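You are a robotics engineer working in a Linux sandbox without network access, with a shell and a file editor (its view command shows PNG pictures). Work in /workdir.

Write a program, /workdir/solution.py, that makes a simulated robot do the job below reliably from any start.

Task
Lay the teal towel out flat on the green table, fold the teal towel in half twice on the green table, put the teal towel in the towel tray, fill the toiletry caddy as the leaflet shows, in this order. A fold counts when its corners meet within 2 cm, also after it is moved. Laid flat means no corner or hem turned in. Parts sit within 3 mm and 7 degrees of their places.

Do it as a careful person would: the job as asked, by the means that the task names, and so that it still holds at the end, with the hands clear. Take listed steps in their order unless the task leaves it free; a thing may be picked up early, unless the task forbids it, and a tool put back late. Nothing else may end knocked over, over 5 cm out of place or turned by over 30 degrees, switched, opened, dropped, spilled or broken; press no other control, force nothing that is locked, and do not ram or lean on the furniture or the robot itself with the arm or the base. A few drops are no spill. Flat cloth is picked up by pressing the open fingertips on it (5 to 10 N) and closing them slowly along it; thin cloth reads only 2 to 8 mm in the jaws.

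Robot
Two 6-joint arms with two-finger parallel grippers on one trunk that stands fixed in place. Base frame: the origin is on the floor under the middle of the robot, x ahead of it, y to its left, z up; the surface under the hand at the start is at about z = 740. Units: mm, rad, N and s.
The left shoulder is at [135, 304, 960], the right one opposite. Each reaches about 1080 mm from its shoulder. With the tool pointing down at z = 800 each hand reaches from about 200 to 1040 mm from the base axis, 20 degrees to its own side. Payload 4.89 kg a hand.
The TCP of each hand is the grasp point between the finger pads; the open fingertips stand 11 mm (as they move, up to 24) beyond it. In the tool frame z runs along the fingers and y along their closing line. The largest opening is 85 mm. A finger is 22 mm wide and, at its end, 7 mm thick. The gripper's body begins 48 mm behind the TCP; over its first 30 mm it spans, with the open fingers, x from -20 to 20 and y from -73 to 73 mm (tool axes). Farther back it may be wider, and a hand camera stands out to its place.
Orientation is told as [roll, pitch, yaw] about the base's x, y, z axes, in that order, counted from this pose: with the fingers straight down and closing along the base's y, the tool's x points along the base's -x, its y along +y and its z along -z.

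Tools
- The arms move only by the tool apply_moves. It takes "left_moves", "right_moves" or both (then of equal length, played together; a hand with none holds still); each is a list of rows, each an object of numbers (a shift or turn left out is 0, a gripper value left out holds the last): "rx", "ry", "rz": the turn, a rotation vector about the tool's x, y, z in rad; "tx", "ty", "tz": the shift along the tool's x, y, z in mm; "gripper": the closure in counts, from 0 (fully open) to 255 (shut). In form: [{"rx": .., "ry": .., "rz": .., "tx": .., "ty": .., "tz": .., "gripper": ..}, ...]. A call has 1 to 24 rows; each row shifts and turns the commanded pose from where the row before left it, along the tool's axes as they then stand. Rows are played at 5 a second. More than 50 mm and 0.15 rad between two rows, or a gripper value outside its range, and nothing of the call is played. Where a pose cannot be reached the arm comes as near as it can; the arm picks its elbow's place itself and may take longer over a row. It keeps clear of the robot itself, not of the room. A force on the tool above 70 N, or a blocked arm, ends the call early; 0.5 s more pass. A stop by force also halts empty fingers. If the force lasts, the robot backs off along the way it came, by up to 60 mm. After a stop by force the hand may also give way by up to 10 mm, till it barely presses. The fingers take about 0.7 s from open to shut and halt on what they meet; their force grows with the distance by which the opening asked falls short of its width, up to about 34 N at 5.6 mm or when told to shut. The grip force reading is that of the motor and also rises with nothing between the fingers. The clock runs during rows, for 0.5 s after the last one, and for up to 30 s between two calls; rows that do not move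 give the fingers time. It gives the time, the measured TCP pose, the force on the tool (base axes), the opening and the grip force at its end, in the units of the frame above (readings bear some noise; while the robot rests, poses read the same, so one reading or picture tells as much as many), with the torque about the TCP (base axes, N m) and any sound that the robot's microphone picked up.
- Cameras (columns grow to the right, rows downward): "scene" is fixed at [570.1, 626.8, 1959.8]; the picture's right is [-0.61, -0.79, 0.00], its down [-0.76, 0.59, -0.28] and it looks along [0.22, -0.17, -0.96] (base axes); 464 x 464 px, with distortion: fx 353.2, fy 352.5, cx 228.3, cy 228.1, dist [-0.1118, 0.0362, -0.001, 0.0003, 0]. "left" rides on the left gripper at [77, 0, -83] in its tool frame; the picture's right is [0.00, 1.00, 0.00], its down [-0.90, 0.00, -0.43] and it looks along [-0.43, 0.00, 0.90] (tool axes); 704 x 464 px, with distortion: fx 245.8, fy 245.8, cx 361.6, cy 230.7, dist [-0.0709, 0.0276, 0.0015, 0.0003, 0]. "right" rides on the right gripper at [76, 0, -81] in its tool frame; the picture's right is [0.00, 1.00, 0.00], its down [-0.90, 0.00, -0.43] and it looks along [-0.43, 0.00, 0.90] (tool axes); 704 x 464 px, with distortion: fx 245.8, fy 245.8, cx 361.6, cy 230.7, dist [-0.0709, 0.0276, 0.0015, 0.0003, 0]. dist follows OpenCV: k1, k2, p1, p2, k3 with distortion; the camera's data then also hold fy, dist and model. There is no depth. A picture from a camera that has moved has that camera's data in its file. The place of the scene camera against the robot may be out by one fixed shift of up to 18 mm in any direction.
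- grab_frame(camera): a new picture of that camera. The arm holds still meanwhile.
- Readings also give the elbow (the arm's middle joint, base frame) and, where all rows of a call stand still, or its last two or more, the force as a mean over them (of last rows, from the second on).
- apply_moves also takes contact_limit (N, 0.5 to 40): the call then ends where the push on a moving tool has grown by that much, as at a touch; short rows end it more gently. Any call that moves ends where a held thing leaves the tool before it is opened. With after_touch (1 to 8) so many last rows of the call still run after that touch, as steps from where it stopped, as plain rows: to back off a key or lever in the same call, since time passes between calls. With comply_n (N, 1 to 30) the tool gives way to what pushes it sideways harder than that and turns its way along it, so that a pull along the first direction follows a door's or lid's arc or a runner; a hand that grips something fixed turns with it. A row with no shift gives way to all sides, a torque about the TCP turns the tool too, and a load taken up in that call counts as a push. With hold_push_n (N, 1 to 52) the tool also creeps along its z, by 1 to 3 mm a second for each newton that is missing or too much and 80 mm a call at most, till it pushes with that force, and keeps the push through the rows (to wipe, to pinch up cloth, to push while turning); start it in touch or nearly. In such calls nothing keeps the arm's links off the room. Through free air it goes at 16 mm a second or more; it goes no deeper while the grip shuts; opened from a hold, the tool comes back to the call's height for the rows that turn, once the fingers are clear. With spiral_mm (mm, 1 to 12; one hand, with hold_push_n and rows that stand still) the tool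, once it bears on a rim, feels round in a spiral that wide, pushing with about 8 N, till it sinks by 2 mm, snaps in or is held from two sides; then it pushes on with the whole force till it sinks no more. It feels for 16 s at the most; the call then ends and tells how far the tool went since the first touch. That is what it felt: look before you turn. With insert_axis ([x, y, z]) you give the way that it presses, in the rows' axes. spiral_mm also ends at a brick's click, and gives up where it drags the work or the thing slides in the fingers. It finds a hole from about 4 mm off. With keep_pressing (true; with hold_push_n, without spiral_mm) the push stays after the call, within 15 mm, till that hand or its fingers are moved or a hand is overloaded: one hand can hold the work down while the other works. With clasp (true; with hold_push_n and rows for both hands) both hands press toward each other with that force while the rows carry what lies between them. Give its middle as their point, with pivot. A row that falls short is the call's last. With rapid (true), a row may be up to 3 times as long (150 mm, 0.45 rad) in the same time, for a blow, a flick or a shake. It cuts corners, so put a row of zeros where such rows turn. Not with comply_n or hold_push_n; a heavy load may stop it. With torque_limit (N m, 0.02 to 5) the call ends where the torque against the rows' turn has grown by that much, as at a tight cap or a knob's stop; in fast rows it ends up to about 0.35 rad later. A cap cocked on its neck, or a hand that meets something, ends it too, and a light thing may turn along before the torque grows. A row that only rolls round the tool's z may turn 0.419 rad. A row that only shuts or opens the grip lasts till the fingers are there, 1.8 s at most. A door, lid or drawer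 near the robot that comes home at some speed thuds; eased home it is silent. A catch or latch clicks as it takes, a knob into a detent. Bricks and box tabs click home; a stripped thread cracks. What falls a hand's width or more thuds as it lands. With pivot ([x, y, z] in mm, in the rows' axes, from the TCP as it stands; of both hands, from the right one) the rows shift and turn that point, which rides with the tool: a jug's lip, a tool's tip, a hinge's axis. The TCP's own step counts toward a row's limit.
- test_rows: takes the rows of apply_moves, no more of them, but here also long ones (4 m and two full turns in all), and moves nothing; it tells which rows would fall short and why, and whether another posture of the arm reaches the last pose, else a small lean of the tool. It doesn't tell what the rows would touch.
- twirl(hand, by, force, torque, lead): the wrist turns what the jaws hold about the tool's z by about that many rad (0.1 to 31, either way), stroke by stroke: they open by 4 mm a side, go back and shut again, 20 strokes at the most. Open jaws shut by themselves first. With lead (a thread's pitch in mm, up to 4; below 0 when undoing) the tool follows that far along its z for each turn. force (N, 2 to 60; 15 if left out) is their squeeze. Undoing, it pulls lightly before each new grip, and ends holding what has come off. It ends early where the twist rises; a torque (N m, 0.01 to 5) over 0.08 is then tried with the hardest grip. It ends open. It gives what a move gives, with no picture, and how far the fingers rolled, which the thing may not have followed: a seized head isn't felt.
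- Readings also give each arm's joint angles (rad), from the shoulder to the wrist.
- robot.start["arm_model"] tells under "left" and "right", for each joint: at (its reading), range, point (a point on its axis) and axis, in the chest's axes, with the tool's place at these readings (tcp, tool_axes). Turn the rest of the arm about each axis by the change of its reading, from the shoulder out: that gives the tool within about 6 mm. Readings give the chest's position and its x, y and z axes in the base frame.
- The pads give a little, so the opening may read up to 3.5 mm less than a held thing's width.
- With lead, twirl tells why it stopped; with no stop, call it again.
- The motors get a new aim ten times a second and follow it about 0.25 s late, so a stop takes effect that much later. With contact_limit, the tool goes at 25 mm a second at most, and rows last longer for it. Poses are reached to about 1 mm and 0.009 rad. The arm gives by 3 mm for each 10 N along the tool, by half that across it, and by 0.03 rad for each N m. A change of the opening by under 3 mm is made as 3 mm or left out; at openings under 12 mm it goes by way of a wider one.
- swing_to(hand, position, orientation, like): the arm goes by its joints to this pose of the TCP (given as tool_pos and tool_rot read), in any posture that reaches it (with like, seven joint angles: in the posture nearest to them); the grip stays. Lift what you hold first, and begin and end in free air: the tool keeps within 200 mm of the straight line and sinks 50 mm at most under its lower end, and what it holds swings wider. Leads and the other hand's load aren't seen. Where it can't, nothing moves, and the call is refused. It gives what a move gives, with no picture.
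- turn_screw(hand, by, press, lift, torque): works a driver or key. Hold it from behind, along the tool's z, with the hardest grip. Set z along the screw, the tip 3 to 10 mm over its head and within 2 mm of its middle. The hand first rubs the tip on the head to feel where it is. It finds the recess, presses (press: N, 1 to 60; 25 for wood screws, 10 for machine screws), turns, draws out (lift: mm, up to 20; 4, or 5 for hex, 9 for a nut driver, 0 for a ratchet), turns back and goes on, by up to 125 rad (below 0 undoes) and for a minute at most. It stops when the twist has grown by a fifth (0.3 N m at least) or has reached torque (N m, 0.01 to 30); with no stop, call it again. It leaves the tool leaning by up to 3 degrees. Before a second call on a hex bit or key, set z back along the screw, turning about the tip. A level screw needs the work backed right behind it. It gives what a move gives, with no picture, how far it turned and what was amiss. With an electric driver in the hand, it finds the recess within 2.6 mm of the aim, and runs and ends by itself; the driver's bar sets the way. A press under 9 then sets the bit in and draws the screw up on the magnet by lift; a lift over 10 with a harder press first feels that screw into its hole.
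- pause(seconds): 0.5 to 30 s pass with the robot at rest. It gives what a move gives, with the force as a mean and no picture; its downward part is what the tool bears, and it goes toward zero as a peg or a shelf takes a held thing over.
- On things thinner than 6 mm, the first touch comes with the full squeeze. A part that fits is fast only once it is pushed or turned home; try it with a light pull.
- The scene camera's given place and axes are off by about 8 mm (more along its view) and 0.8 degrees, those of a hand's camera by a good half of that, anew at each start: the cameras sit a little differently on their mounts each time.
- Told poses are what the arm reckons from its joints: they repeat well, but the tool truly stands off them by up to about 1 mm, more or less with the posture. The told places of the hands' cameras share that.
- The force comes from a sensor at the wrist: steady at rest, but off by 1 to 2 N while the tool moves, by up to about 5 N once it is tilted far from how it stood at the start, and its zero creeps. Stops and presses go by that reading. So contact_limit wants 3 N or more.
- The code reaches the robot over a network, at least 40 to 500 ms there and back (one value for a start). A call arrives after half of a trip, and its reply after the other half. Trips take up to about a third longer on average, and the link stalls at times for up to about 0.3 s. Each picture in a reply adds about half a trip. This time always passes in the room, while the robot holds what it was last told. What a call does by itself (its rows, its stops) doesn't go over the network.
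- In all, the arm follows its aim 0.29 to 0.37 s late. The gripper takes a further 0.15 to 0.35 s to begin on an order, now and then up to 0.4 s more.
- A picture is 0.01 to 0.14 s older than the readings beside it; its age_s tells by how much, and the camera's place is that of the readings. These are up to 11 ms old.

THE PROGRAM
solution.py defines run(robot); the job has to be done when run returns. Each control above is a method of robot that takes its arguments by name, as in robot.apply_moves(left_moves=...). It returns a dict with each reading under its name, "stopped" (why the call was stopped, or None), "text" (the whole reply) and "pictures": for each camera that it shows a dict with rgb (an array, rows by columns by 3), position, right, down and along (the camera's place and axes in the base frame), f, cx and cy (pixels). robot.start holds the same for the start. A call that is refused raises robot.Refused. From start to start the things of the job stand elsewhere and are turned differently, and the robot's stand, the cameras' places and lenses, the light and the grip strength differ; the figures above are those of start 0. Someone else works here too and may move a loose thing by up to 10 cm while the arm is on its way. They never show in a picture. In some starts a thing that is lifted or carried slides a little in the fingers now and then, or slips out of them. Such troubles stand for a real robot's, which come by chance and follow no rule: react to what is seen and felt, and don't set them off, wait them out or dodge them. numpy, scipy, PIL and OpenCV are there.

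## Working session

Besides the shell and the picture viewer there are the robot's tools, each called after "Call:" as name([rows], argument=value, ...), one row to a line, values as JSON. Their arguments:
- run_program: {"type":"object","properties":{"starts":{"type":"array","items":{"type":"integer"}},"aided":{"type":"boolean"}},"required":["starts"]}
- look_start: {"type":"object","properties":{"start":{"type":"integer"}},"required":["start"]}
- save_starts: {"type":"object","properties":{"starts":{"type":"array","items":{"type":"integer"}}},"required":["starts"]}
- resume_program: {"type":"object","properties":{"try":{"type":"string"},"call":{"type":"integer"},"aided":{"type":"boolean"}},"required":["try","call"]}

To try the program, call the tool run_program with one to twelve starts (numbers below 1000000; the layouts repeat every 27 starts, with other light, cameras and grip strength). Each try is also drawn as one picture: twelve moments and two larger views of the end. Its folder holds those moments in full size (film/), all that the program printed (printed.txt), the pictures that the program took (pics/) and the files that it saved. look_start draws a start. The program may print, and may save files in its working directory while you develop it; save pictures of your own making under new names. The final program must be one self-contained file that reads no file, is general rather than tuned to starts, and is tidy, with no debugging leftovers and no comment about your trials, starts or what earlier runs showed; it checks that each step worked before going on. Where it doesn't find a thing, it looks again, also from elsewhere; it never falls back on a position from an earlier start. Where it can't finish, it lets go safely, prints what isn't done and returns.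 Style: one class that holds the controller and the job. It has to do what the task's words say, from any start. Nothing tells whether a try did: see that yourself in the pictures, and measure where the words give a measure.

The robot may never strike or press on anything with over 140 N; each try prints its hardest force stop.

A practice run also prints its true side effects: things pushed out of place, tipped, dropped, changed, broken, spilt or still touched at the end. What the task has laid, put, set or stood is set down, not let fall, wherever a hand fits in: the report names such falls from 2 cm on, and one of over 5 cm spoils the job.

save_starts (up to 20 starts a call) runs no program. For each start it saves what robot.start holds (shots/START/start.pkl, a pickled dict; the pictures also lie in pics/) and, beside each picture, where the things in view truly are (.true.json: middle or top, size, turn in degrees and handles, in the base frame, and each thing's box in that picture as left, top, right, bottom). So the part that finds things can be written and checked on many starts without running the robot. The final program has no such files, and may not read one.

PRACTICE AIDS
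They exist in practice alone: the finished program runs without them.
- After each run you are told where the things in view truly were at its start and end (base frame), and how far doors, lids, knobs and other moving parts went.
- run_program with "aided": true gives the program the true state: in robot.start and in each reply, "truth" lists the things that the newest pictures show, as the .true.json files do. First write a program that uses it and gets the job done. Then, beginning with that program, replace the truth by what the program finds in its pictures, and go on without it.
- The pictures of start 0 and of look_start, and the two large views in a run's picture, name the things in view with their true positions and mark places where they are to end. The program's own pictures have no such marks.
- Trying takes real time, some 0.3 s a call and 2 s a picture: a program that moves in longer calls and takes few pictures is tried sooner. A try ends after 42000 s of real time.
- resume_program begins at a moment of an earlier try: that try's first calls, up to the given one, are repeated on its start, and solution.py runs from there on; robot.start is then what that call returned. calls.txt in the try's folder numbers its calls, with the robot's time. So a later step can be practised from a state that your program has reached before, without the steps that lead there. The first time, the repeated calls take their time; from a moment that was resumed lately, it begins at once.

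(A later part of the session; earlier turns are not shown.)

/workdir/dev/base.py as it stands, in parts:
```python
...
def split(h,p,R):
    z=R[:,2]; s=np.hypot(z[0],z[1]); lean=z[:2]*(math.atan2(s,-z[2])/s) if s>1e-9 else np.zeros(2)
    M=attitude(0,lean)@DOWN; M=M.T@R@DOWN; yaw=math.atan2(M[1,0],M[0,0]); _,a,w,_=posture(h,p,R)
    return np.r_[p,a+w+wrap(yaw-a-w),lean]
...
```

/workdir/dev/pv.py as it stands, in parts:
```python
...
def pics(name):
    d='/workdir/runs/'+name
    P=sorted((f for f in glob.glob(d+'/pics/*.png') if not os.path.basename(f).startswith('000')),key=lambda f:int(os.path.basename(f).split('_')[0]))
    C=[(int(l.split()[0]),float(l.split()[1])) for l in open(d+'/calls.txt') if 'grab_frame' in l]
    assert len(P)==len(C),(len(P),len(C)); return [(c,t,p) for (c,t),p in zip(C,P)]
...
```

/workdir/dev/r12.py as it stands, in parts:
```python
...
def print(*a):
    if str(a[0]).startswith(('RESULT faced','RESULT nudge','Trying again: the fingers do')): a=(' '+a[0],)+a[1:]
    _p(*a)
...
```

Call:
run_program(starts=[402,403,404,405,406,407,408,409,410,411,412,413])

```text
start 402: the program ran to its end; ended at 1764 s after 807 calls; force stops 0; side effects: none; picture: runs/061_start402/film.png
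truly, at the start (base frame, mm): teal towel middle [887.0, 242.0, 764.0], its own corners [[1000.0, 244.0, 743.0], [863.0, 189.0, 742.0], [845.0, 120.0, 749.0], [907.0, 394.0, 746.0]], 26% lying open; green table top [1029.0, 103.0, 740.0], turned -135.0 degrees; towel tray inside top [1091.0, 447.0, 746.0], turned -147.0 degrees; toiletry caddy middle [727.0, -62.0, 759.0], turned -135.0 degrees; shampoo bottle middle [705.0, 71.0, 787.0], turned -135.0 degrees; conditioner bottle middle [587.0, -21.0, 787.0], turned 2.0 degrees; shower gel bottle middle [661.0, 32.0, 787.0], turned 80.0 degrees; body lotion bottle middle [544.0, 9.0, 787.0], turned -135.0 degrees; soap dish middle [655.0, 121.0, 759.0], turned -135.0 degrees; lavender soap middle [606.0, 170.0, 758.0], turned -135.0 degrees; cotton bud pot middle [600.0, 65.0, 774.0], turned -135.0 degrees; pot lid middle [547.0, 143.0, 757.0], turned -146.0 degrees; lip balm tin middle [494.0, 59.0, 760.0], turned -135.0 degrees; toiletries board middle [651.0, 14.0, 744.0], turned -135.0 degrees
truly, at the end (base frame, mm): teal towel middle [1076.0, 462.0, 757.0], its own corners [[966.0, 501.0, 771.0], [952.0, 495.0, 760.0], [955.0, 498.0, 755.0], [963.0, 497.0, 749.0]], 27% lying open; green table top [1029.0, 103.0, 740.0], turned -135.0 degrees; towel tray inside top [1091.0, 447.0, 746.0], turned -147.0 degrees; toiletry caddy middle [728.0, -62.0, 759.0], turned -135.0 degrees; shampoo bottle middle [803.0, -36.0, 797.0], turned -134.0 degrees; conditioner bottle middle [770.0, -70.0, 797.0], turned -134.0 degrees; shower gel bottle middle [736.0, -104.0, 797.0], turned -133.0 degrees; body lotion bottle middle [702.0, -138.0, 797.0], turned -135.0 degrees; soap dish middle [751.0, -1.0, 769.0], turned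 -135.0 degrees; lavender soap middle [751.0, 0.0, 781.0], turned -135.0 degrees; cotton bud pot middle [699.0, -53.0, 784.0], turned -134.0 degrees; pot lid middle [699.0, -53.0, 810.0], turned -175.0 degrees; lip balm tin middle [658.0, -94.0, 770.0], turned -135.0 degrees
Folding again: the corners lie 21 mm apart.
Folding again: the corners lie 21 mm apart.

start 403: the program ran to its end; ended at 1078 s after 491 calls; force stops 0; side effects: none; picture: runs/061_start403/film.png
truly, at the start (base frame, mm): teal towel middle [851.0, 278.0, 764.0], its own corners [[964.0, 280.0, 743.0], [827.0, 225.0, 742.0], [810.0, 155.0, 749.0], [872.0, 429.0, 746.0]], 26% lying open; green table top [993.0, 138.0, 740.0], turned -135.0 degrees; towel tray inside top [1101.0, 547.0, 746.0], turned -156.0 degrees; toiletry caddy middle [692.0, -27.0, 759.0], turned -135.0 degrees; shampoo bottle middle [655.0, 103.0, 787.0], turned -31.0 degrees; conditioner bottle middle [531.0, -2.0, 787.0], turned -129.0 degrees; shower gel bottle middle [614.0, 51.0, 787.0], turned -135.0 degrees; body lotion bottle middle [508.0, 45.0, 787.0], turned -135.0 degrees; soap dish middle [620.0, 156.0, 759.0], turned -135.0 degrees; lavender soap middle [546.0, 212.0, 758.0], turned -33.0 degrees; cotton bud pot middle [564.0, 101.0, 774.0], turned -135.0 degrees; pot lid middle [515.0, 150.0, 757.0], turned -135.0 degrees; lip balm tin middle [443.0, 53.0, 757.0], turned 163.0 degrees; toiletries board middle [615.0, 50.0, 744.0], turned -135.0 degrees
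truly, at the end (base frame, mm): teal towel middle [1087.0, 563.0, 757.0], its own corners [[986.0, 619.0, 771.0], [971.0, 615.0, 759.0], [973.0, 621.0, 754.0], [980.0, 619.0, 749.0]], 27% lying open; green table top [993.0, 138.0, 740.0], turned -135.0 degrees; towel tray inside top [1101.0, 547.0, 746.0], turned -156.0 degrees; toiletry caddy middle [692.0, -24.0, 759.0], turned -136.0 degrees; shampoo bottle middle [768.0, 1.0, 797.0], turned -137.0 degrees; conditioner bottle middle [733.0, -33.0, 797.0], turned -135.0 degrees; shower gel bottle middle [699.0, -67.0, 797.0], turned -137.0 degrees; body lotion bottle middle [664.0, -100.0, 797.0], turned -137.0 degrees; soap dish middle [716.0, 37.0, 769.0], turned -136.0 degrees; lavender soap middle [716.0, 36.0, 781.0], turned 44.0 degrees; cotton bud pot middle [663.0, -15.0, 784.0], turned -136.0 degrees; pot lid middle [663.0, -16.0, 810.0], turned -135.0 degrees; lip balm tin middle [621.0, -56.0, 770.0], turned 165.0 degrees

start 404: the program ran to its end; ended at 1054 s after 530 calls; force stops 0; side effects: none; picture: runs/061_start404/film.png
truly, at the start (base frame, mm): teal towel middle [816.0, 455.0, 764.0], its own corners [[929.0, 456.0, 743.0], [792.0, 402.0, 742.0], [774.0, 332.0, 749.0], [836.0, 606.0, 746.0]], 26% lying open; green table top [958.0, 315.0, 740.0], turned -135.0 degrees; towel tray inside top [1081.0, 692.0, 746.0], turned -143.0 degrees; toiletry caddy middle [656.0, 150.0, 759.0], turned -135.0 degrees; shampoo bottle middle [634.0, 284.0, 787.0], turned -135.0 degrees; conditioner bottle middle [495.0, 97.0, 755.0], turned -37.0 degrees; shower gel bottle middle [578.0, 228.0, 787.0], turned -135.0 degrees; body lotion bottle middle [462.0, 205.0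, 787.0], turned 77.0 degrees; soap dish middle [585.0, 333.0, 759.0], turned -135.0 degrees; lavender soap middle [535.0, 383.0, 758.0], turned -135.0 degrees; cotton bud pot middle [486.0, 341.0, 774.0], turned 41.0 degrees; pot lid middle [443.0, 298.0, 757.0], turned 148.0 degrees; lip balm tin middle [414.0, 238.0, 760.0], turned 131.0 degrees; toiletries board middle [580.0, 226.0, 744.0], turned -135.0 degrees
truly, at the end (base frame, mm): teal towel middle [1060.0, 705.0, 758.0], its own corners [[944.0, 726.0, 773.0], [935.0, 734.0, 759.0], [938.0, 720.0, 751.0], [946.0, 732.0, 749.0]], 27% lying open; green table top [958.0, 315.0, 740.0], turned -135.0 degrees; towel tray inside top [1081.0, 692.0, 746.0], turned -143.0 degrees; toiletry caddy middle [656.0, 150.0, 759.0], turned -135.0 degrees; shampoo bottle middle [731.0, 176.0, 797.0], turned -135.0 degrees; conditioner bottle middle [697.0, 142.0, 797.0], turned -135.0 degrees; shower gel bottle middle [664.0, 107.0, 797.0], turned -136.0 degrees; body lotion bottle middle [631.0, 74.0, 797.0], turned -134.0 degrees; soap dish middle [679.0, 211.0, 769.0], turned -135.0 degrees; lavender soap middle [679.0, 211.0, 781.0], turned -135.0 degrees; cotton bud pot middle [627.0, 159.0, 784.0], turned 41.0 degrees; pot lid middle [626.0, 159.0, 810.0], turned 149.0 degrees; lip balm tin middle [586.0, 117.0, 770.0], turned 116.0 degrees

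start 405: the program ran to its end; ended at 1957 s after 839 calls; force stops 0; side effects: none; picture: runs/061_start405/film.png
truly, at the start (base frame, mm): teal towel middle [816.0, 455.0, 764.0], its own corners [[929.0, 456.0, 743.0], [792.0, 402.0, 742.0], [774.0, 332.0, 749.0], [836.0, 606.0, 746.0]], 26% lying open; green table top [958.0, 315.0, 740.0], turned -135.0 degrees; towel tray inside top [1087.0, 709.0, 746.0], turned -140.0 degrees; toiletry caddy middle [656.0, 150.0, 759.0], turned -135.0 degrees; shampoo bottle middle [634.0, 284.0, 787.0], turned -135.0 degrees; conditioner bottle middle [497.0, 162.0, 787.0], turned -158.0 degrees; shower gel bottle middle [578.0, 228.0, 787.0], turned -135.0 degrees; body lotion bottle middle [460.0, 209.0, 787.0], turned -175.0 degrees; soap dish middle [585.0, 333.0, 759.0], turned -135.0 degrees; lavender soap middle [535.0, 383.0, 758.0], turned -135.0 degrees; cotton bud pot middle [533.0, 260.0, 774.0], turned -112.0 degrees; pot lid middle [456.0, 320.0, 757.0], turned -138.0 degrees; lip balm tin middle [400.0, 268.0, 760.0], turned -82.0 degrees; toiletries board middle [580.0, 226.0, 744.0], turned -135.0 degrees
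truly, at the end (base frame, mm): teal towel middle [1066.0, 729.0, 758.0], its own corners [[947.0, 748.0, 766.0], [941.0, 748.0, 758.0], [943.0, 744.0, 751.0], [952.0, 760.0, 749.0]], 26% lying open; green table top [958.0, 315.0, 740.0], turned -135.0 degrees; towel tray inside top [1087.0, 709.0, 746.0], turned -140.0 degrees; toiletry caddy middle [656.0, 150.0, 759.0], turned -135.0 degrees; shampoo bottle middle [614.0, 240.0, 764.0], turned 162.0 degrees; conditioner bottle middle [497.0, 162.0, 787.0], turned -158.0 degrees; shower gel bottle middle [578.0, 228.0, 787.0], turned -135.0 degrees; body lotion bottle middle [460.0, 209.0, 787.0], turned -175.0 degrees; soap dish middle [585.0, 333.0, 759.0], turned -135.0 degrees; lavender soap middle [516.0, 337.0, 758.0], turned -135.0 degrees; cotton bud pot middle [533.0, 260.0, 774.0], turned -112.0 degrees; pot lid middle [456.0, 320.0, 757.0], turned -138.0 degrees; lip balm tin middle [400.0, 268.0, 760.0], turned -82.0 degrees
Folding again: the corners lie 27 mm apart.
Trying again: the towel slipped from the fingers.
Trying again: the fingers did not catch the towel.
Folding again: a corner is hidden.
Trying again: the fingers do not hold the lying shampoo.
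Trying again: the fingers do not hold the lying shampoo.
Trying again: the fingers do not hold the lying shampoo.
Trying again: the fingers do not hold the lying shampoo.
Trying again: the fingers do not hold the lying shampoo.
Trying again: the fingers do not hold the lying shampoo.
Trying again: the fingers do not hold the lying shampoo.
Trying again: the fingers do not hold the lying shampoo.
Stopped: the shampoo did not go into its place. Not done: filling the caddy

start 406: the program ran to its end; ended at 1045 s after 526 calls; force stops 0; side effects: none; picture: runs/061_start406/film.png
truly, at the start (base frame, mm): teal towel middle [851.0, 278.0, 765.0], its own corners [[964.0, 280.0, 743.0], [827.0, 225.0, 742.0], [810.0, 155.0, 750.0], [864.0, 405.0, 777.0]], 26% lying open; green table top [993.0, 138.0, 740.0], turned -135.0 degrees; towel tray inside top [1042.0, 469.0, 746.0], turned -111.0 degrees; toiletry caddy middle [656.0, -51.0, 759.0], turned -135.0 degrees; shampoo bottle middle [670.0, 107.0, 787.0], turned -135.0 degrees; conditioner bottle middle [558.0, -5.0, 787.0], turned -135.0 degrees; shower gel bottle middle [600.0, 66.0, 787.0], turned 122.0 degrees; body lotion bottle middle [506.0, 14.0, 787.0], turned 58.0 degrees; soap dish middle [620.0, 156.0, 759.0], turned -135.0 degrees; lavender soap middle [571.0, 206.0, 758.0], turned -135.0 degrees; cotton bud pot middle [554.0, 105.0, 774.0], turned 158.0 degrees; pot lid middle [515.0, 150.0, 757.0], turned -135.0 degrees; lip balm tin middle [453.0, 126.0, 760.0], turned 142.0 degrees; toiletries board middle [615.0, 49.0, 744.0], turned -135.0 degrees
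truly, at the end (base frame, mm): teal towel middle [1016.0, 457.0, 757.0], its own corners [[900.0, 419.0, 770.0], [900.0, 405.0, 761.0], [904.0, 408.0, 755.0], [905.0, 413.0, 749.0]], 27% lying open; green table top [993.0, 138.0, 740.0], turned -135.0 degrees; towel tray inside top [1035.0, 459.0, 746.0], turned -108.0 degrees; toiletry caddy middle [656.0, -51.0, 759.0], turned -135.0 degrees; shampoo bottle middle [731.0, -24.0, 797.0], turned -136.0 degrees; conditioner bottle middle [698.0, -58.0, 797.0], turned -137.0 degrees; shower gel bottle middle [663.0, -93.0, 797.0], turned -136.0 degrees; body lotion bottle middle [631.0, -127.0, 797.0], turned -136.0 degrees; soap dish middle [679.0, 10.0, 769.0], turned -135.0 degrees; lavender soap middle [679.0, 11.0, 781.0], turned -135.0 degrees; cotton bud pot middle [627.0, -42.0, 784.0], turned 159.0 degrees; pot lid middle [627.0, -42.0, 810.0], turned -135.0 degrees; lip balm tin middle [587.0, -83.0, 770.0], turned 127.0 degrees
Trying again: the fingers did not catch the towel.

start 407: the program ran to its end; ended at 1243 s after 568 calls; force stops 0; side effects: none; picture: runs/061_start407/film.png
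truly, at the start (base frame, mm): teal towel middle [887.0, 243.0, 764.0], its own corners [[1000.0, 244.0, 743.0], [863.0, 190.0, 742.0], [845.0, 120.0, 749.0], [907.0, 394.0, 746.0]], 26% lying open; green table top [1029.0, 103.0, 740.0], turned -135.0 degrees; towel tray inside top [1074.0, 487.0, 746.0], turned -141.0 degrees; toiletry caddy middle [668.0, -135.0, 759.0], turned 63.0 degrees; shampoo bottle middle [705.0, 72.0, 787.0], turned -135.0 degrees; conditioner bottle middle [749.0, 25.0, 787.0], turned -22.0 degrees; shower gel bottle middle [649.0, 16.0, 787.0], turned -135.0 degrees; body lotion bottle middle [561.0, 10.0, 787.0], turned 180.0 degrees; soap dish middle [655.0, 121.0, 759.0], turned -135.0 degrees; lavender soap middle [606.0, 171.0, 758.0], turned -135.0 degrees; cotton bud pot middle [600.0, 65.0, 774.0], turned -135.0 degrees; pot lid middle [537.0, 123.0, 757.0], turned -161.0 degrees; lip balm tin middle [470.0, 59.0, 760.0], turned 90.0 degrees; toiletries board middle [651.0, 14.0, 744.0], turned -135.0 degrees
truly, at the end (base frame, mm): teal towel middle [1057.0, 500.0, 758.0], its own corners [[940.0, 532.0, 768.0], [933.0, 522.0, 760.0], [935.0, 521.0, 753.0], [942.0, 529.0, 749.0]], 27% lying open; green table top [1029.0, 103.0, 740.0], turned -135.0 degrees; towel tray inside top [1074.0, 487.0, 746.0], turned -141.0 degrees; toiletry caddy middle [669.0, -137.0, 759.0], turned 64.0 degrees; shampoo bottle middle [607.0, -187.0, 797.0], turned 65.0 degrees; conditioner bottle middle [628.0, -144.0, 797.0], turned 64.0 degrees; shower gel bottle middle [649.0, -100.0, 797.0], turned 65.0 degrees; body lotion bottle middle [669.0, -58.0, 797.0], turned 61.0 degrees; soap dish middle [667.0, -202.0, 769.0], turned -116.0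 degrees; lavender soap middle [667.0, -202.0, 781.0], turned -116.0 degrees; cotton bud pot middle [700.0, -136.0, 784.0], turned -144.0 degrees; pot lid middle [700.0, -136.0, 810.0], turned -170.0 degrees; lip balm tin middle [724.0, -84.0, 770.0], turned 92.0 degrees
Trying again: the soap did not go in.

start 408: the program ran to its end; ended at 1839 s after 727 calls; force stops 0; side effects: none; picture: runs/061_start408/film.png
truly, at the start (base frame, mm): teal towel middle [887.0, 243.0, 764.0], its own corners [[1000.0, 244.0, 743.0], [863.0, 190.0, 742.0], [845.0, 120.0, 749.0], [907.0, 394.0, 746.0]], 26% lying open; green table top [1029.0, 103.0, 740.0], turned -135.0 degrees; towel tray inside top [1122.0, 451.0, 746.0], turned -159.0 degrees; toiletry caddy middle [708.0, -74.0, 759.0], turned -137.0 degrees; shampoo bottle middle [692.0, 60.0, 787.0], turned -137.0 degrees; conditioner bottle middle [576.0, -24.0, 787.0], turned -43.0 degrees; shower gel bottle middle [655.0, 14.0, 787.0], turned -96.0 degrees; body lotion bottle middle [528.0, 5.0, 787.0], turned -137.0 degrees; soap dish middle [645.0, 112.0, 759.0], turned -137.0 degrees; lavender soap middle [597.0, 163.0, 758.0], turned -137.0 degrees; cotton bud pot middle [587.0, 58.0, 774.0], turned -137.0 degrees; pot lid middle [539.0, 110.0, 757.0], turned -137.0 degrees; lip balm tin middle [504.0, 57.0, 760.0], turned -47.0 degrees; toiletries board middle [635.0, 5.0, 744.0], turned -137.0 degrees
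truly, at the end (base frame, mm): teal towel middle [1112.0, 475.0, 757.0], its own corners [[1014.0, 542.0, 767.0], [1000.0, 533.0, 760.0], [1002.0, 536.0, 754.0], [1009.0, 540.0, 749.0]], 27% lying open; green table top [1029.0, 103.0, 740.0], turned -135.0 degrees; towel tray inside top [1122.0, 451.0, 746.0], turned -159.0 degrees; toiletry caddy middle [709.0, -75.0, 759.0], turned -137.0 degrees; shampoo bottle middle [785.0, -52.0, 797.0], turned -138.0 degrees; conditioner bottle middle [750.0, -85.0, 797.0], turned -140.0 degrees; shower gel bottle middle [715.0, -117.0, 797.0], turned -139.0 degrees; body lotion bottle middle [679.0, -149.0, 797.0], turned -138.0 degrees; soap dish middle [735.0, -14.0, 769.0], turned -137.0 degrees; lavender soap middle [735.0, -14.0, 781.0], turned -137.0 degrees; cotton bud pot middle [680.0, -65.0, 784.0], turned -140.0 degrees; pot lid middle [680.0, -64.0, 810.0], turned -141.0 degrees; lip balm tin middle [637.0, -103.0, 770.0], turned -19.0 degrees
Folding again: the outline after fold 2 is not neat.
Trying again: the shower gel slipped from the fingers.

start 409: the program ran to its end; ended at 1012 s after 507 calls; force stops 0; side effects: none; picture: runs/061_start409/film.png
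truly, at the start (base frame, mm): teal towel middle [816.0, 455.0, 764.0], its own corners [[929.0, 456.0, 743.0], [792.0, 402.0, 742.0], [774.0, 332.0, 749.0], [836.0, 606.0, 746.0]], 26% lying open; green table top [958.0, 315.0, 740.0], turned -135.0 degrees; towel tray inside top [1087.0, 659.0, 746.0], turned -109.0 degrees; toiletry caddy middle [656.0, 150.0, 759.0], turned -135.0 degrees; shampoo bottle middle [634.0, 284.0, 787.0], turned -135.0 degrees; conditioner bottle middle [517.0, 190.0, 787.0], turned 6.0 degrees; shower gel bottle middle [572.0, 245.0, 787.0], turned 152.0 degrees; body lotion bottle middle [473.0, 221.0, 787.0], turned -135.0 degrees; soap dish middle [585.0, 333.0, 759.0], turned -135.0 degrees; lavender soap middle [535.0, 383.0, 758.0], turned -135.0 degrees; cotton bud pot middle [529.0, 277.0, 774.0], turned -135.0 degrees; pot lid middle [473.0, 320.0, 757.0], turned -89.0 degrees; lip balm tin middle [397.0, 259.0, 760.0], turned 82.0 degrees; toiletries board middle [580.0, 226.0, 744.0], turned -135.0 degrees
truly, at the end (base frame, mm): teal towel middle [1068.0, 657.0, 758.0], its own corners [[957.0, 613.0, 765.0], [949.0, 609.0, 758.0], [955.0, 607.0, 753.0], [960.0, 620.0, 749.0]], 27% lying open; green table top [958.0, 315.0, 740.0], turned -135.0 degrees; towel tray inside top [1087.0, 659.0, 746.0], turned -109.0 degrees; toiletry caddy middle [656.0, 150.0, 759.0], turned -135.0 degrees; shampoo bottle middle [731.0, 176.0, 797.0], turned -135.0 degrees; conditioner bottle middle [698.0, 142.0, 797.0], turned -134.0 degrees; shower gel bottle middle [664.0, 109.0, 797.0], turned -136.0 degrees; body lotion bottle middle [630.0, 74.0, 797.0], turned -135.0 degrees; soap dish middle [679.0, 212.0, 769.0], turned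 -135.0 degrees; lavender soap middle [680.0, 212.0, 781.0], turned -135.0 degrees; cotton bud pot middle [627.0, 160.0, 784.0], turned -135.0 degrees; pot lid middle [628.0, 160.0, 810.0], turned -89.0 degrees; lip balm tin middle [586.0, 118.0, 770.0], turned 81.0 degrees
truly, parts that move: brown mailer front wall turns from 90 (shut) to 0 (open) degrees: 0 at the start, 0 to 0 on the way, 0 at the end

start 410: the program ran to its end; ended at 1462 s after 718 calls; force stops 0; side effects: none; picture: runs/061_start410/film.png
truly, at the start (base frame, mm): teal towel middle [887.0, 242.0, 764.0], its own corners [[1000.0, 244.0, 743.0], [863.0, 189.0, 742.0], [845.0, 120.0, 749.0], [907.0, 394.0, 746.0]], 26% lying open; green table top [1029.0, 103.0, 740.0], turned -135.0 degrees; towel tray inside top [1095.0, 444.0, 746.0], turned -165.0 degrees; toiletry caddy middle [727.0, -62.0, 759.0], turned -135.0 degrees; shampoo bottle middle [658.0, 7.0, 787.0], turned -121.0 degrees; conditioner bottle middle [612.0, -31.0, 787.0], turned -45.0 degrees; shower gel bottle middle [531.0, -77.0, 755.0], turned 135.0 degrees; body lotion bottle middle [544.0, 9.0, 787.0], turned -135.0 degrees; soap dish middle [655.0, 121.0, 759.0], turned -135.0 degrees; lavender soap middle [591.0, 157.0, 758.0], turned -45.0 degrees; cotton bud pot middle [594.0, 41.0, 774.0], turned -24.0 degrees; pot lid middle [533.0, 129.0, 757.0], turned -48.0 degrees; lip balm tin middle [484.0, 61.0, 760.0], turned -81.0 degrees; toiletries board middle [651.0, 14.0, 744.0], turned -135.0 degrees
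truly, at the end (base frame, mm): teal towel middle [1086.0, 460.0, 757.0], its own corners [[996.0, 536.0, 768.0], [979.0, 531.0, 759.0], [982.0, 534.0, 753.0], [990.0, 524.0, 749.0]], 27% lying open; green table top [1029.0, 103.0, 740.0], turned -135.0 degrees; towel tray inside top [1095.0, 444.0, 746.0], turned -165.0 degrees; toiletry caddy middle [727.0, -62.0, 759.0], turned -135.0 degrees; shampoo bottle middle [804.0, -36.0, 797.0], turned -136.0 degrees; conditioner bottle middle [769.0, -71.0, 797.0], turned -137.0 degrees; shower gel bottle middle [735.0, -103.0, 797.0], turned -136.0 degrees; body lotion bottle middle [701.0, -138.0, 797.0], turned -136.0 degrees; soap dish middle [750.0, -1.0, 769.0], turned -135.0 degrees; lavender soap middle [750.0, -2.0, 781.0], turned -135.0 degrees; cotton bud pot middle [699.0, -54.0, 784.0], turned -24.0 degrees; pot lid middle [698.0, -53.0, 810.0], turned -3.0 degrees; lip balm tin middle [657.0, -94.0, 770.0], turned -81.0 degrees
Trying again: the towel slipped from the fingers.
Folding again: the corners lie 18 mm apart.

start 411: the program ran to its end; ended at 3343 s after 1278 calls; force stops 0; side effects: none; picture: runs/061_start411/film.png
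truly, at the start (base frame, mm): teal towel middle [887.0, 243.0, 764.0], its own corners [[1000.0, 244.0, 743.0], [863.0, 190.0, 742.0], [845.0, 120.0, 749.0], [907.0, 394.0, 746.0]], 26% lying open; green table top [1029.0, 103.0, 740.0], turned -135.0 degrees; towel tray inside top [1107.0, 447.0, 746.0], turned -144.0 degrees; toiletry caddy middle [727.0, -62.0, 759.0], turned -135.0 degrees; shampoo bottle middle [694.0, 84.0, 787.0], turned -37.0 degrees; conditioner bottle middle [625.0, -30.0, 787.0], turned 155.0 degrees; shower gel bottle middle [649.0, 16.0, 787.0], turned -135.0 degrees; body lotion bottle middle [537.0, 1.0, 787.0], turned -6.0 degrees; soap dish middle [655.0, 121.0, 759.0], turned -135.0 degrees; lavender soap middle [606.0, 171.0, 758.0], turned -135.0 degrees; cotton bud pot middle [600.0, 65.0, 774.0], turned -135.0 degrees; pot lid middle [550.0, 115.0, 757.0], turned -135.0 degrees; lip balm tin middle [482.0, 37.0, 760.0], turned -28.0 degrees; toiletries board middle [651.0, 14.0, 744.0], turned -135.0 degrees
truly, at the end (base frame, mm): teal towel middle [1090.0, 463.0, 757.0], its own corners [[971.0, 480.0, 754.0], [974.0, 495.0, 750.0], [970.0, 486.0, 768.0], [964.0, 484.0, 763.0]], 27% lying open; green table top [1029.0, 103.0, 740.0], turned -135.0 degrees; towel tray inside top [1107.0, 447.0, 746.0], turned -144.0 degrees; toiletry caddy middle [728.0, -61.0, 759.0], turned -135.0 degrees; shampoo bottle middle [804.0, -34.0, 797.0], turned -136.0 degrees; conditioner bottle middle [770.0, -69.0, 797.0], turned -133.0 degrees; shower gel bottle middle [736.0, -102.0, 797.0], turned -135.0 degrees; body lotion bottle middle [703.0, -137.0, 797.0], turned -136.0 degrees; soap dish middle [752.0, 1.0, 769.0], turned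 -135.0 degrees; lavender soap middle [752.0, 1.0, 781.0], turned -135.0 degrees; cotton bud pot middle [699.0, -51.0, 784.0], turned -135.0 degrees; pot lid middle [699.0, -51.0, 810.0], turned -135.0 degrees; lip balm tin middle [658.0, -94.0, 770.0], turned -29.0 degrees
Folding again: the corners lie 20 mm apart.
Folding again: the outline after fold 2 is not neat.
Folding again: the corners lie 22 mm apart.
Folding again: the corners lie 21 mm apart.
Folding again: the corners lie 24 mm apart.

start 412: the program ran to its end; ended at 1391 s after 650 calls; force stops 0; side effects: none; picture: runs/061_start412/film.png
truly, at the start (base frame, mm): teal towel middle [816.0, 455.0, 764.0], its own corners [[929.0, 456.0, 743.0], [792.0, 402.0, 742.0], [774.0, 332.0, 749.0], [836.0, 606.0, 746.0]], 26% lying open; green table top [958.0, 315.0, 740.0], turned -135.0 degrees; towel tray inside top [1061.0, 731.0, 746.0], turned -135.0 degrees; toiletry caddy middle [651.0, 149.0, 759.0], turned -133.0 degrees; shampoo bottle middle [625.0, 282.0, 787.0], turned -133.0 degrees; conditioner bottle middle [494.0, 172.0, 787.0], turned -76.0 degrees; shower gel bottle middle [563.0, 243.0, 787.0], turned -153.0 degrees; body lotion bottle middle [466.0, 215.0, 787.0], turned -133.0 degrees; soap dish middle [574.0, 330.0, 759.0], turned -133.0 degrees; lavender soap middle [523.0, 378.0, 758.0], turned -133.0 degrees; cotton bud pot middle [520.0, 272.0, 774.0], turned -133.0 degrees; pot lid middle [455.0, 313.0, 757.0], turned -53.0 degrees; lip balm tin middle [415.0, 263.0, 760.0], turned -133.0 degrees; toiletries board middle [572.0, 223.0, 744.0], turned -133.0 degrees
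truly, at the end (base frame, mm): teal towel middle [1044.0, 746.0, 758.0], its own corners [[925.0, 761.0, 766.0], [917.0, 747.0, 761.0], [918.0, 749.0, 756.0], [928.0, 750.0, 749.0]], 27% lying open; green table top [958.0, 315.0, 740.0], turned -135.0 degrees; towel tray inside top [1061.0, 731.0, 746.0], turned -135.0 degrees; toiletry caddy middle [652.0, 149.0, 759.0], turned -133.0 degrees; shampoo bottle middle [727.0, 177.0, 797.0], turned -134.0 degrees; conditioner bottle middle [693.0, 142.0, 797.0], turned -134.0 degrees; shower gel bottle middle [660.0, 107.0, 797.0], turned -134.0 degrees; body lotion bottle middle [628.0, 73.0, 797.0], turned -134.0 degrees; soap dish middle [674.0, 212.0, 769.0], turned -134.0 degrees; lavender soap middle [673.0, 211.0, 781.0], turned -134.0 degrees; cotton bud pot middle [623.0, 158.0, 784.0], turned -132.0 degrees; pot lid middle [623.0, 158.0, 810.0], turned -51.0 degrees; lip balm tin middle [582.0, 116.0, 770.0], turned -176.0 degrees
Folding again: a corner is hidden.

start 413: the program ran to its end; ended at 1140 s after 496 calls; force stops 0; side effects: none; picture: runs/061_start413/film.png
truly, at the start (base frame, mm): teal towel middle [816.0, 455.0, 764.0], its own corners [[929.0, 456.0, 743.0], [792.0, 402.0, 742.0], [774.0, 332.0, 749.0], [836.0, 606.0, 746.0]], 26% lying open; green table top [958.0, 315.0, 740.0], turned -135.0 degrees; towel tray inside top [1064.0, 715.0, 746.0], turned -140.0 degrees; toiletry caddy middle [656.0, 150.0, 759.0], turned -135.0 degrees; shampoo bottle middle [634.0, 284.0, 787.0], turned -135.0 degrees; conditioner bottle middle [512.0, 190.0, 787.0], turned 63.0 degrees; shower gel bottle middle [578.0, 228.0, 787.0], turned -135.0 degrees; body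 lotion bottle middle [473.0, 221.0, 787.0], turned -135.0 degrees; soap dish middle [585.0, 333.0, 759.0], turned -135.0 degrees; lavender soap middle [535.0, 383.0, 758.0], turned -135.0 degrees; cotton bud pot middle [529.0, 277.0, 774.0], turned -135.0 degrees; pot lid middle [479.0, 327.0, 757.0], turned -135.0 degrees; lip balm tin middle [404.0, 283.0, 760.0], turned 127.0 degrees; toiletries board middle [580.0, 226.0, 744.0], turned -135.0 degrees
truly, at the end (base frame, mm): teal towel middle [1045.0, 727.0, 757.0], its own corners [[925.0, 748.0, 768.0], [919.0, 747.0, 762.0], [923.0, 744.0, 754.0], [930.0, 757.0, 749.0]], 27% lying open; green table top [958.0, 315.0, 740.0], turned -135.0 degrees; towel tray inside top [1064.0, 715.0, 746.0], turned -140.0 degrees; toiletry caddy middle [656.0, 150.0, 759.0], turned -135.0 degrees; shampoo bottle middle [732.0, 176.0, 797.0], turned -135.0 degrees; conditioner bottle middle [698.0, 142.0, 797.0], turned -137.0 degrees; shower gel bottle middle [664.0, 108.0, 797.0], turned -135.0 degrees; body lotion bottle middle [630.0, 74.0, 797.0], turned -134.0 degrees; soap dish middle [679.0, 212.0, 769.0], turned -135.0 degrees; lavender soap middle [680.0, 212.0, 781.0], turned -135.0 degrees; cotton bud pot middle [628.0, 160.0, 784.0], turned -135.0 degrees; pot lid middle [628.0, 159.0, 810.0], turned -134.0 degrees; lip balm tin middle [587.0, 117.0, 770.0], turned 128.0 degrees
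```

```bash
cd /workdir && ls && wc -l solution.py src/*.py && cat src/*.py | diff - solution.py && echo same && ls -d */061* 061* 2>/dev/null; cat dev/pv.py; cat dev/flatsheet.py
```

```text
__pycache__
dev
pics
runs
shots
solution.py
solution_056.py
src
src_027
src_029
src_030
src_031
src_032
src_035
src_042
src_045
src_048
src_049
src_051
src_053
src_054
src_056
src_061
start0
  1686 solution.py
   378 src/00_head.py
    80 src/10_motion.py
   155 src/20_see.py
   595 src/30_towel.py
    52 src/35_job.py
   422 src/40_caddy.py
     4 src/90_run.py
  3372 total
same
runs/061_start402
runs/061_start403
runs/061_start404
runs/061_start405
runs/061_start406
runs/061_start407
runs/061_start408
runs/061_start409
runs/061_start410
runs/061_start411
runs/061_start412
runs/061_start413
# contact sheet of a try's pictures by call number: pv.py RUN first last [cols] [scale]
import sys,glob,os,cv2,numpy as np
def pics(name):
    d='/workdir/runs/'+name
    P=sorted((f for f in glob.glob(d+'/pics/*.png') if not os.path.basename(f).startswith('000')),key=lambda f:int(os.path.basename(f).split('_')[0]))
    C=[(int(l.split()[0]),float(l.split()[1])) for l in open(d+'/calls.txt') if 'grab_frame' in l]
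    assert len(P)==len(C),(len(P),len(C)); return [(c,t,p) for (c,t),p in zip(C,P)]
if __name__=='__main__':
    a,b=map(int,sys.argv[2:4]); cols=int(sys.argv[4]) if len(sys.argv)>4 else 3; sc=float(sys.argv[5]) if len(sys.argv)>5 else .7
    I=[]
    for c,t,p in pics(sys.argv[1]):
        if a<=c<=b:
            im=cv2.resize(cv2.imread(p),(int(704*sc),int(464*sc)),interpolation=cv2.INTER_AREA); cv2.putText(im,'%d t%d %s'%(c,t,p.split('_')[-1][0]),(4,18),0,.6,(0,255,255),2); I.append(im)
    while len(I)%cols: I.append(I[0]*0)
    cv2.imwrite('/tmp/a.png',np.vstack([np.hstack(I[i:i+cols]) for i in range(0,len(I),cols)]))
import sys,json,glob; sys.path.insert(0,'/workdir/dev')
from pv import *
def sheet(I,f,cols=4):
    while len(I)%cols: I.append(I[0]*0)
    cv2.imwrite(f,np.vstack([np.hstack(I[i:i+cols]) for i in range(0,len(I),cols)]))
A=[];B=[];C=[]
for d in sorted(glob.glob('/workdir/runs/%s_start*'%sys.argv[1])):
    n=os.path.basename(d); P=pics(n); J=[json.load(open(p[:-3]+'json')) for c,t,p in P]
    z=np.array([j['position'][2] for j in J]); side=np.flatnonzero(z<800)[-1]
    flat=max(i for i in range(side) if 1140<z[i]<1190)
    print(n,'flat call',P[flat][:2],'side',P[side][:2],[(P[i][0],int(P[i][1]),int(z[i])) for i in range(side+1,side+10)])
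    for L,i in ((A,flat),(B,side+6),(C,len(P)-2)):
        im=cv2.imread(P[i][2])[:,120:600].copy(); cv2.putText(im,'%s #%d'%(n[-3:],P[i][0]),(4,22),0,.8,(0,255,255),2); L.append(im)
sheet(A,'/tmp/a.png'); sheet(B,'/tmp/b.png'); sheet(C,'/tmp/c.png')
```

```bash
cd /workdir && cat runs/061_start405/printed.txt; ls runs/061_start405 runs/061_start405/film; python3 - <<'E'
import sys; sys.path.insert(0,'dev')
from pv import *
print([(c,int(t),p.split('_')[-1][0]) for c,t,p in pics('061_start405')])
E
```

```text
Folding again: the corners lie 27 mm apart.
Trying again: the towel slipped from the fingers.
Trying again: the fingers did not catch the towel.
Folding again: a corner is hidden.
Trying again: the fingers do not hold the lying shampoo.
Trying again: the fingers do not hold the lying shampoo.
Trying again: the fingers do not hold the lying shampoo.
Trying again: the fingers do not hold the lying shampoo.
Trying again: the fingers do not hold the lying shampoo.
Trying again: the fingers do not hold the lying shampoo.
Trying again: the fingers do not hold the lying shampoo.
Trying again: the fingers do not hold the lying shampoo.
Stopped: the shampoo did not go into its place. Not done: filling the caddy
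runs/061_start405:
calls.txt
film
film.png
pics
printed.txt
solution.py

runs/061_start405/film:
00_0s.png
01_52s.png
02_113s.png
03_189s.png
04_307s.png
05_470s.png
06_659s.png
07_864s.png
08_1065s.png
09_1319s.png
10_1630s.png
11_1957s.png
[(3, 4, 's'), (5, 9, 'r'), (7, 13, 'r'), (9, 17, 'r'), (11, 19, 'r'), (13, 25, 'r'), (15, 28, 'r'), (18, 36, 'l'), (20, 40, 'l'), (22, 44, 'l'), (24, 47, 'l'), (26, 52, 'l'), (28, 55, 'l'), (30, 58, 'l'), (32, 64, 'l'), (34, 68, 'l'), (36, 72, 'l'), (38, 75, 'l'), (40, 82, 'l'), (42, 85, 'l'), (51, 122, 'r'), (53, 125, 'r'), (61, 146, 'r'), (63, 149, 'r'), (75, 189, 'l'), (77, 191, 'l'), (86, 222, 'l'), (93, 238, 'l'), (95, 240, 'l'), (97, 244, 'l'), (105, 270, 'l'), (107, 274, 'l'), (114, 291, 'l'), (116, 294, 'l'), (124, 313, 'l'), (126, 315, 'l'), (142, 356, 'l'), (144, 359, 'l'), (153, 378, 'l'), (155, 380, 'l'), (158, 388, 'l'), (160, 390, 'l'), (162, 393, 'l'), (164, 395, 'l'), (166, 398, 'l'), (168, 401, 'l'), (170, 403, 'l'), (172, 406, 'l'), (174, 408, 'l'), (176, 412, 'l'), (186, 445, 'r'), (188, 448, 'r'), (205, 491, 'l'), (207, 493, 'l'), (215, 519, 'r'), (217, 522, 'r'), (233, 564, 'l'), (235, 567, 'l'), (243, 599, 'r'), (245, 602, 'r'), (257, 636, 'l'), (259, 638, 'l'), (268, 668, 'l'), (275, 683, 'l'), (277, 686, 'l'), (279, 691, 'l'), (292, 719, 'l'), (294, 721, 'l'), (296, 726, 'l'), (304, 752, 'l'), (306, 755, 'l'), (313, 770, 'l'), (315, 772, 'l'), (323, 792, 'l'), (325, 794, 'l'), (341, 833, 'l'), (343, 836, 'l'), (352, 855, 'l'), (354, 857, 'l'), (357, 866, 'l'), (359, 867, 'l'), (361, 870, 'l'), (363, 873, 'l'), (365, 875, 'l'), (367, 878, 'l'), (369, 880, 'l'), (371, 883, 'l'), (373, 886, 'l'), (375, 890, 'l'), (385, 923, 'r'), (387, 926, 'r'), (403, 967, 'l'), (405, 969, 'l'), (413, 997, 'r'), (415, 1000, 'r'),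 (431, 1043, 'l'), (433, 1045, 'l'), (441, 1078, 'r'), (443, 1081, 'r'), (459, 1122, 'l'), (461, 1124, 'l'), (469, 1157, 'r'), (471, 1160, 'r'), (483, 1195, 'l'), (485, 1197, 'l'), (494, 1229, 'l'), (501, 1244, 'l'), (503, 1247, 'l'), (505, 1251, 'l'), (513, 1279, 'l'), (520, 1295, 'l'), (522, 1297, 'l'), (524, 1301, 'l'), (532, 1327, 'l'), (534, 1330, 'l'), (541, 1348, 'l'), (543, 1350, 'l'), (551, 1370, 'l'), (553, 1372, 'l'), (569, 1412, 'l'), (571, 1415, 'l'), (580, 1434, 'l'), (582, 1437, 'l'), (585, 1445, 'l'), (587, 1447, 'l'), (589, 1449, 'l'), (591, 1452, 'l'), (593, 1455, 'l'), (595, 1457, 'l'), (597, 1459, 'l'), (599, 1463, 'l'), (601, 1465, 'l'), (603, 1469, 'l'), (606, 1476, 'l'), (608, 1477, 'l'), (615, 1492, 'l'), (617, 1494, 'l'), (635, 1534, 'l'), (637, 1536, 'l'), (639, 1538, 'l'), (641, 1540, 'l'), (645, 1553, 'l'), (647, 1556, 'l'), (649, 1560, 'l'), (651, 1567, 'l'), (653, 1573, 'l'), (655, 1575, 'l'), (657, 1579, 'l'), (659, 1583, 'l'), (661, 1586, 'l'), (668, 1597, 'l'), (670, 1603, 'l'), (673, 1606, 'l'), (675, 1610, 'l'), (677, 1614, 'l'), (679, 1622, 'l'), (681, 1626, 'l'), (683, 1630, 'l'), (685, 1633, 'l'), (693, 1648, 'l'), (695, 1654, 'l'), (698, 1658, 'l'), (700, 1661, 'l'), (702, 1665, 'l'), (704, 1674, 'l'), (706, 1677, 'l'), (708, 1681, 'l'), (710, 1685, 'l'), (718, 1700, 'l'), (720, 1706, 'l'), (722, 1708, 'l'), (724, 1712, 'l'), (726, 1716, 'l'), (728, 1725, 'l'), (730, 1728, 'l'), (732, 1732, 'l'), (734, 1736, 'l'), (742, 1751, 'l'), (744, 1757, 'l'), (746, 1759, 'l'), (748, 1763, 'l'), (750, 1767, 'l'), (752, 1775, 'l'), (754, 1779, 'l'), (756, 1783, 'l'), (758, 1786, 'l'), (766, 1802, 'l'), (768, 1807, 'l'), (771, 1811, 'l'), (773, 1815, 'l'), (775, 1818, 'l'), (777, 1827, 'l'), (779, 1831, 'l'), (781, 1834, 'l'), (783, 1838, 'l'),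 (791, 1853, 'l'), (793, 1859, 'l'), (796, 1862, 'l'), (798, 1866, 'l'), (800, 1870, 'l'), (802, 1878, 'l'), (804, 1882, 'l'), (806, 1886, 'l'), (808, 1890, 'l'), (816, 1905, 'l'), (818, 1911, 'l'), (820, 1913, 'l'), (822, 1917, 'l'), (824, 1920, 'l'), (826, 1929, 'l'), (828, 1932, 'l'), (830, 1936, 'l'), (832, 1940, 'l')]
```

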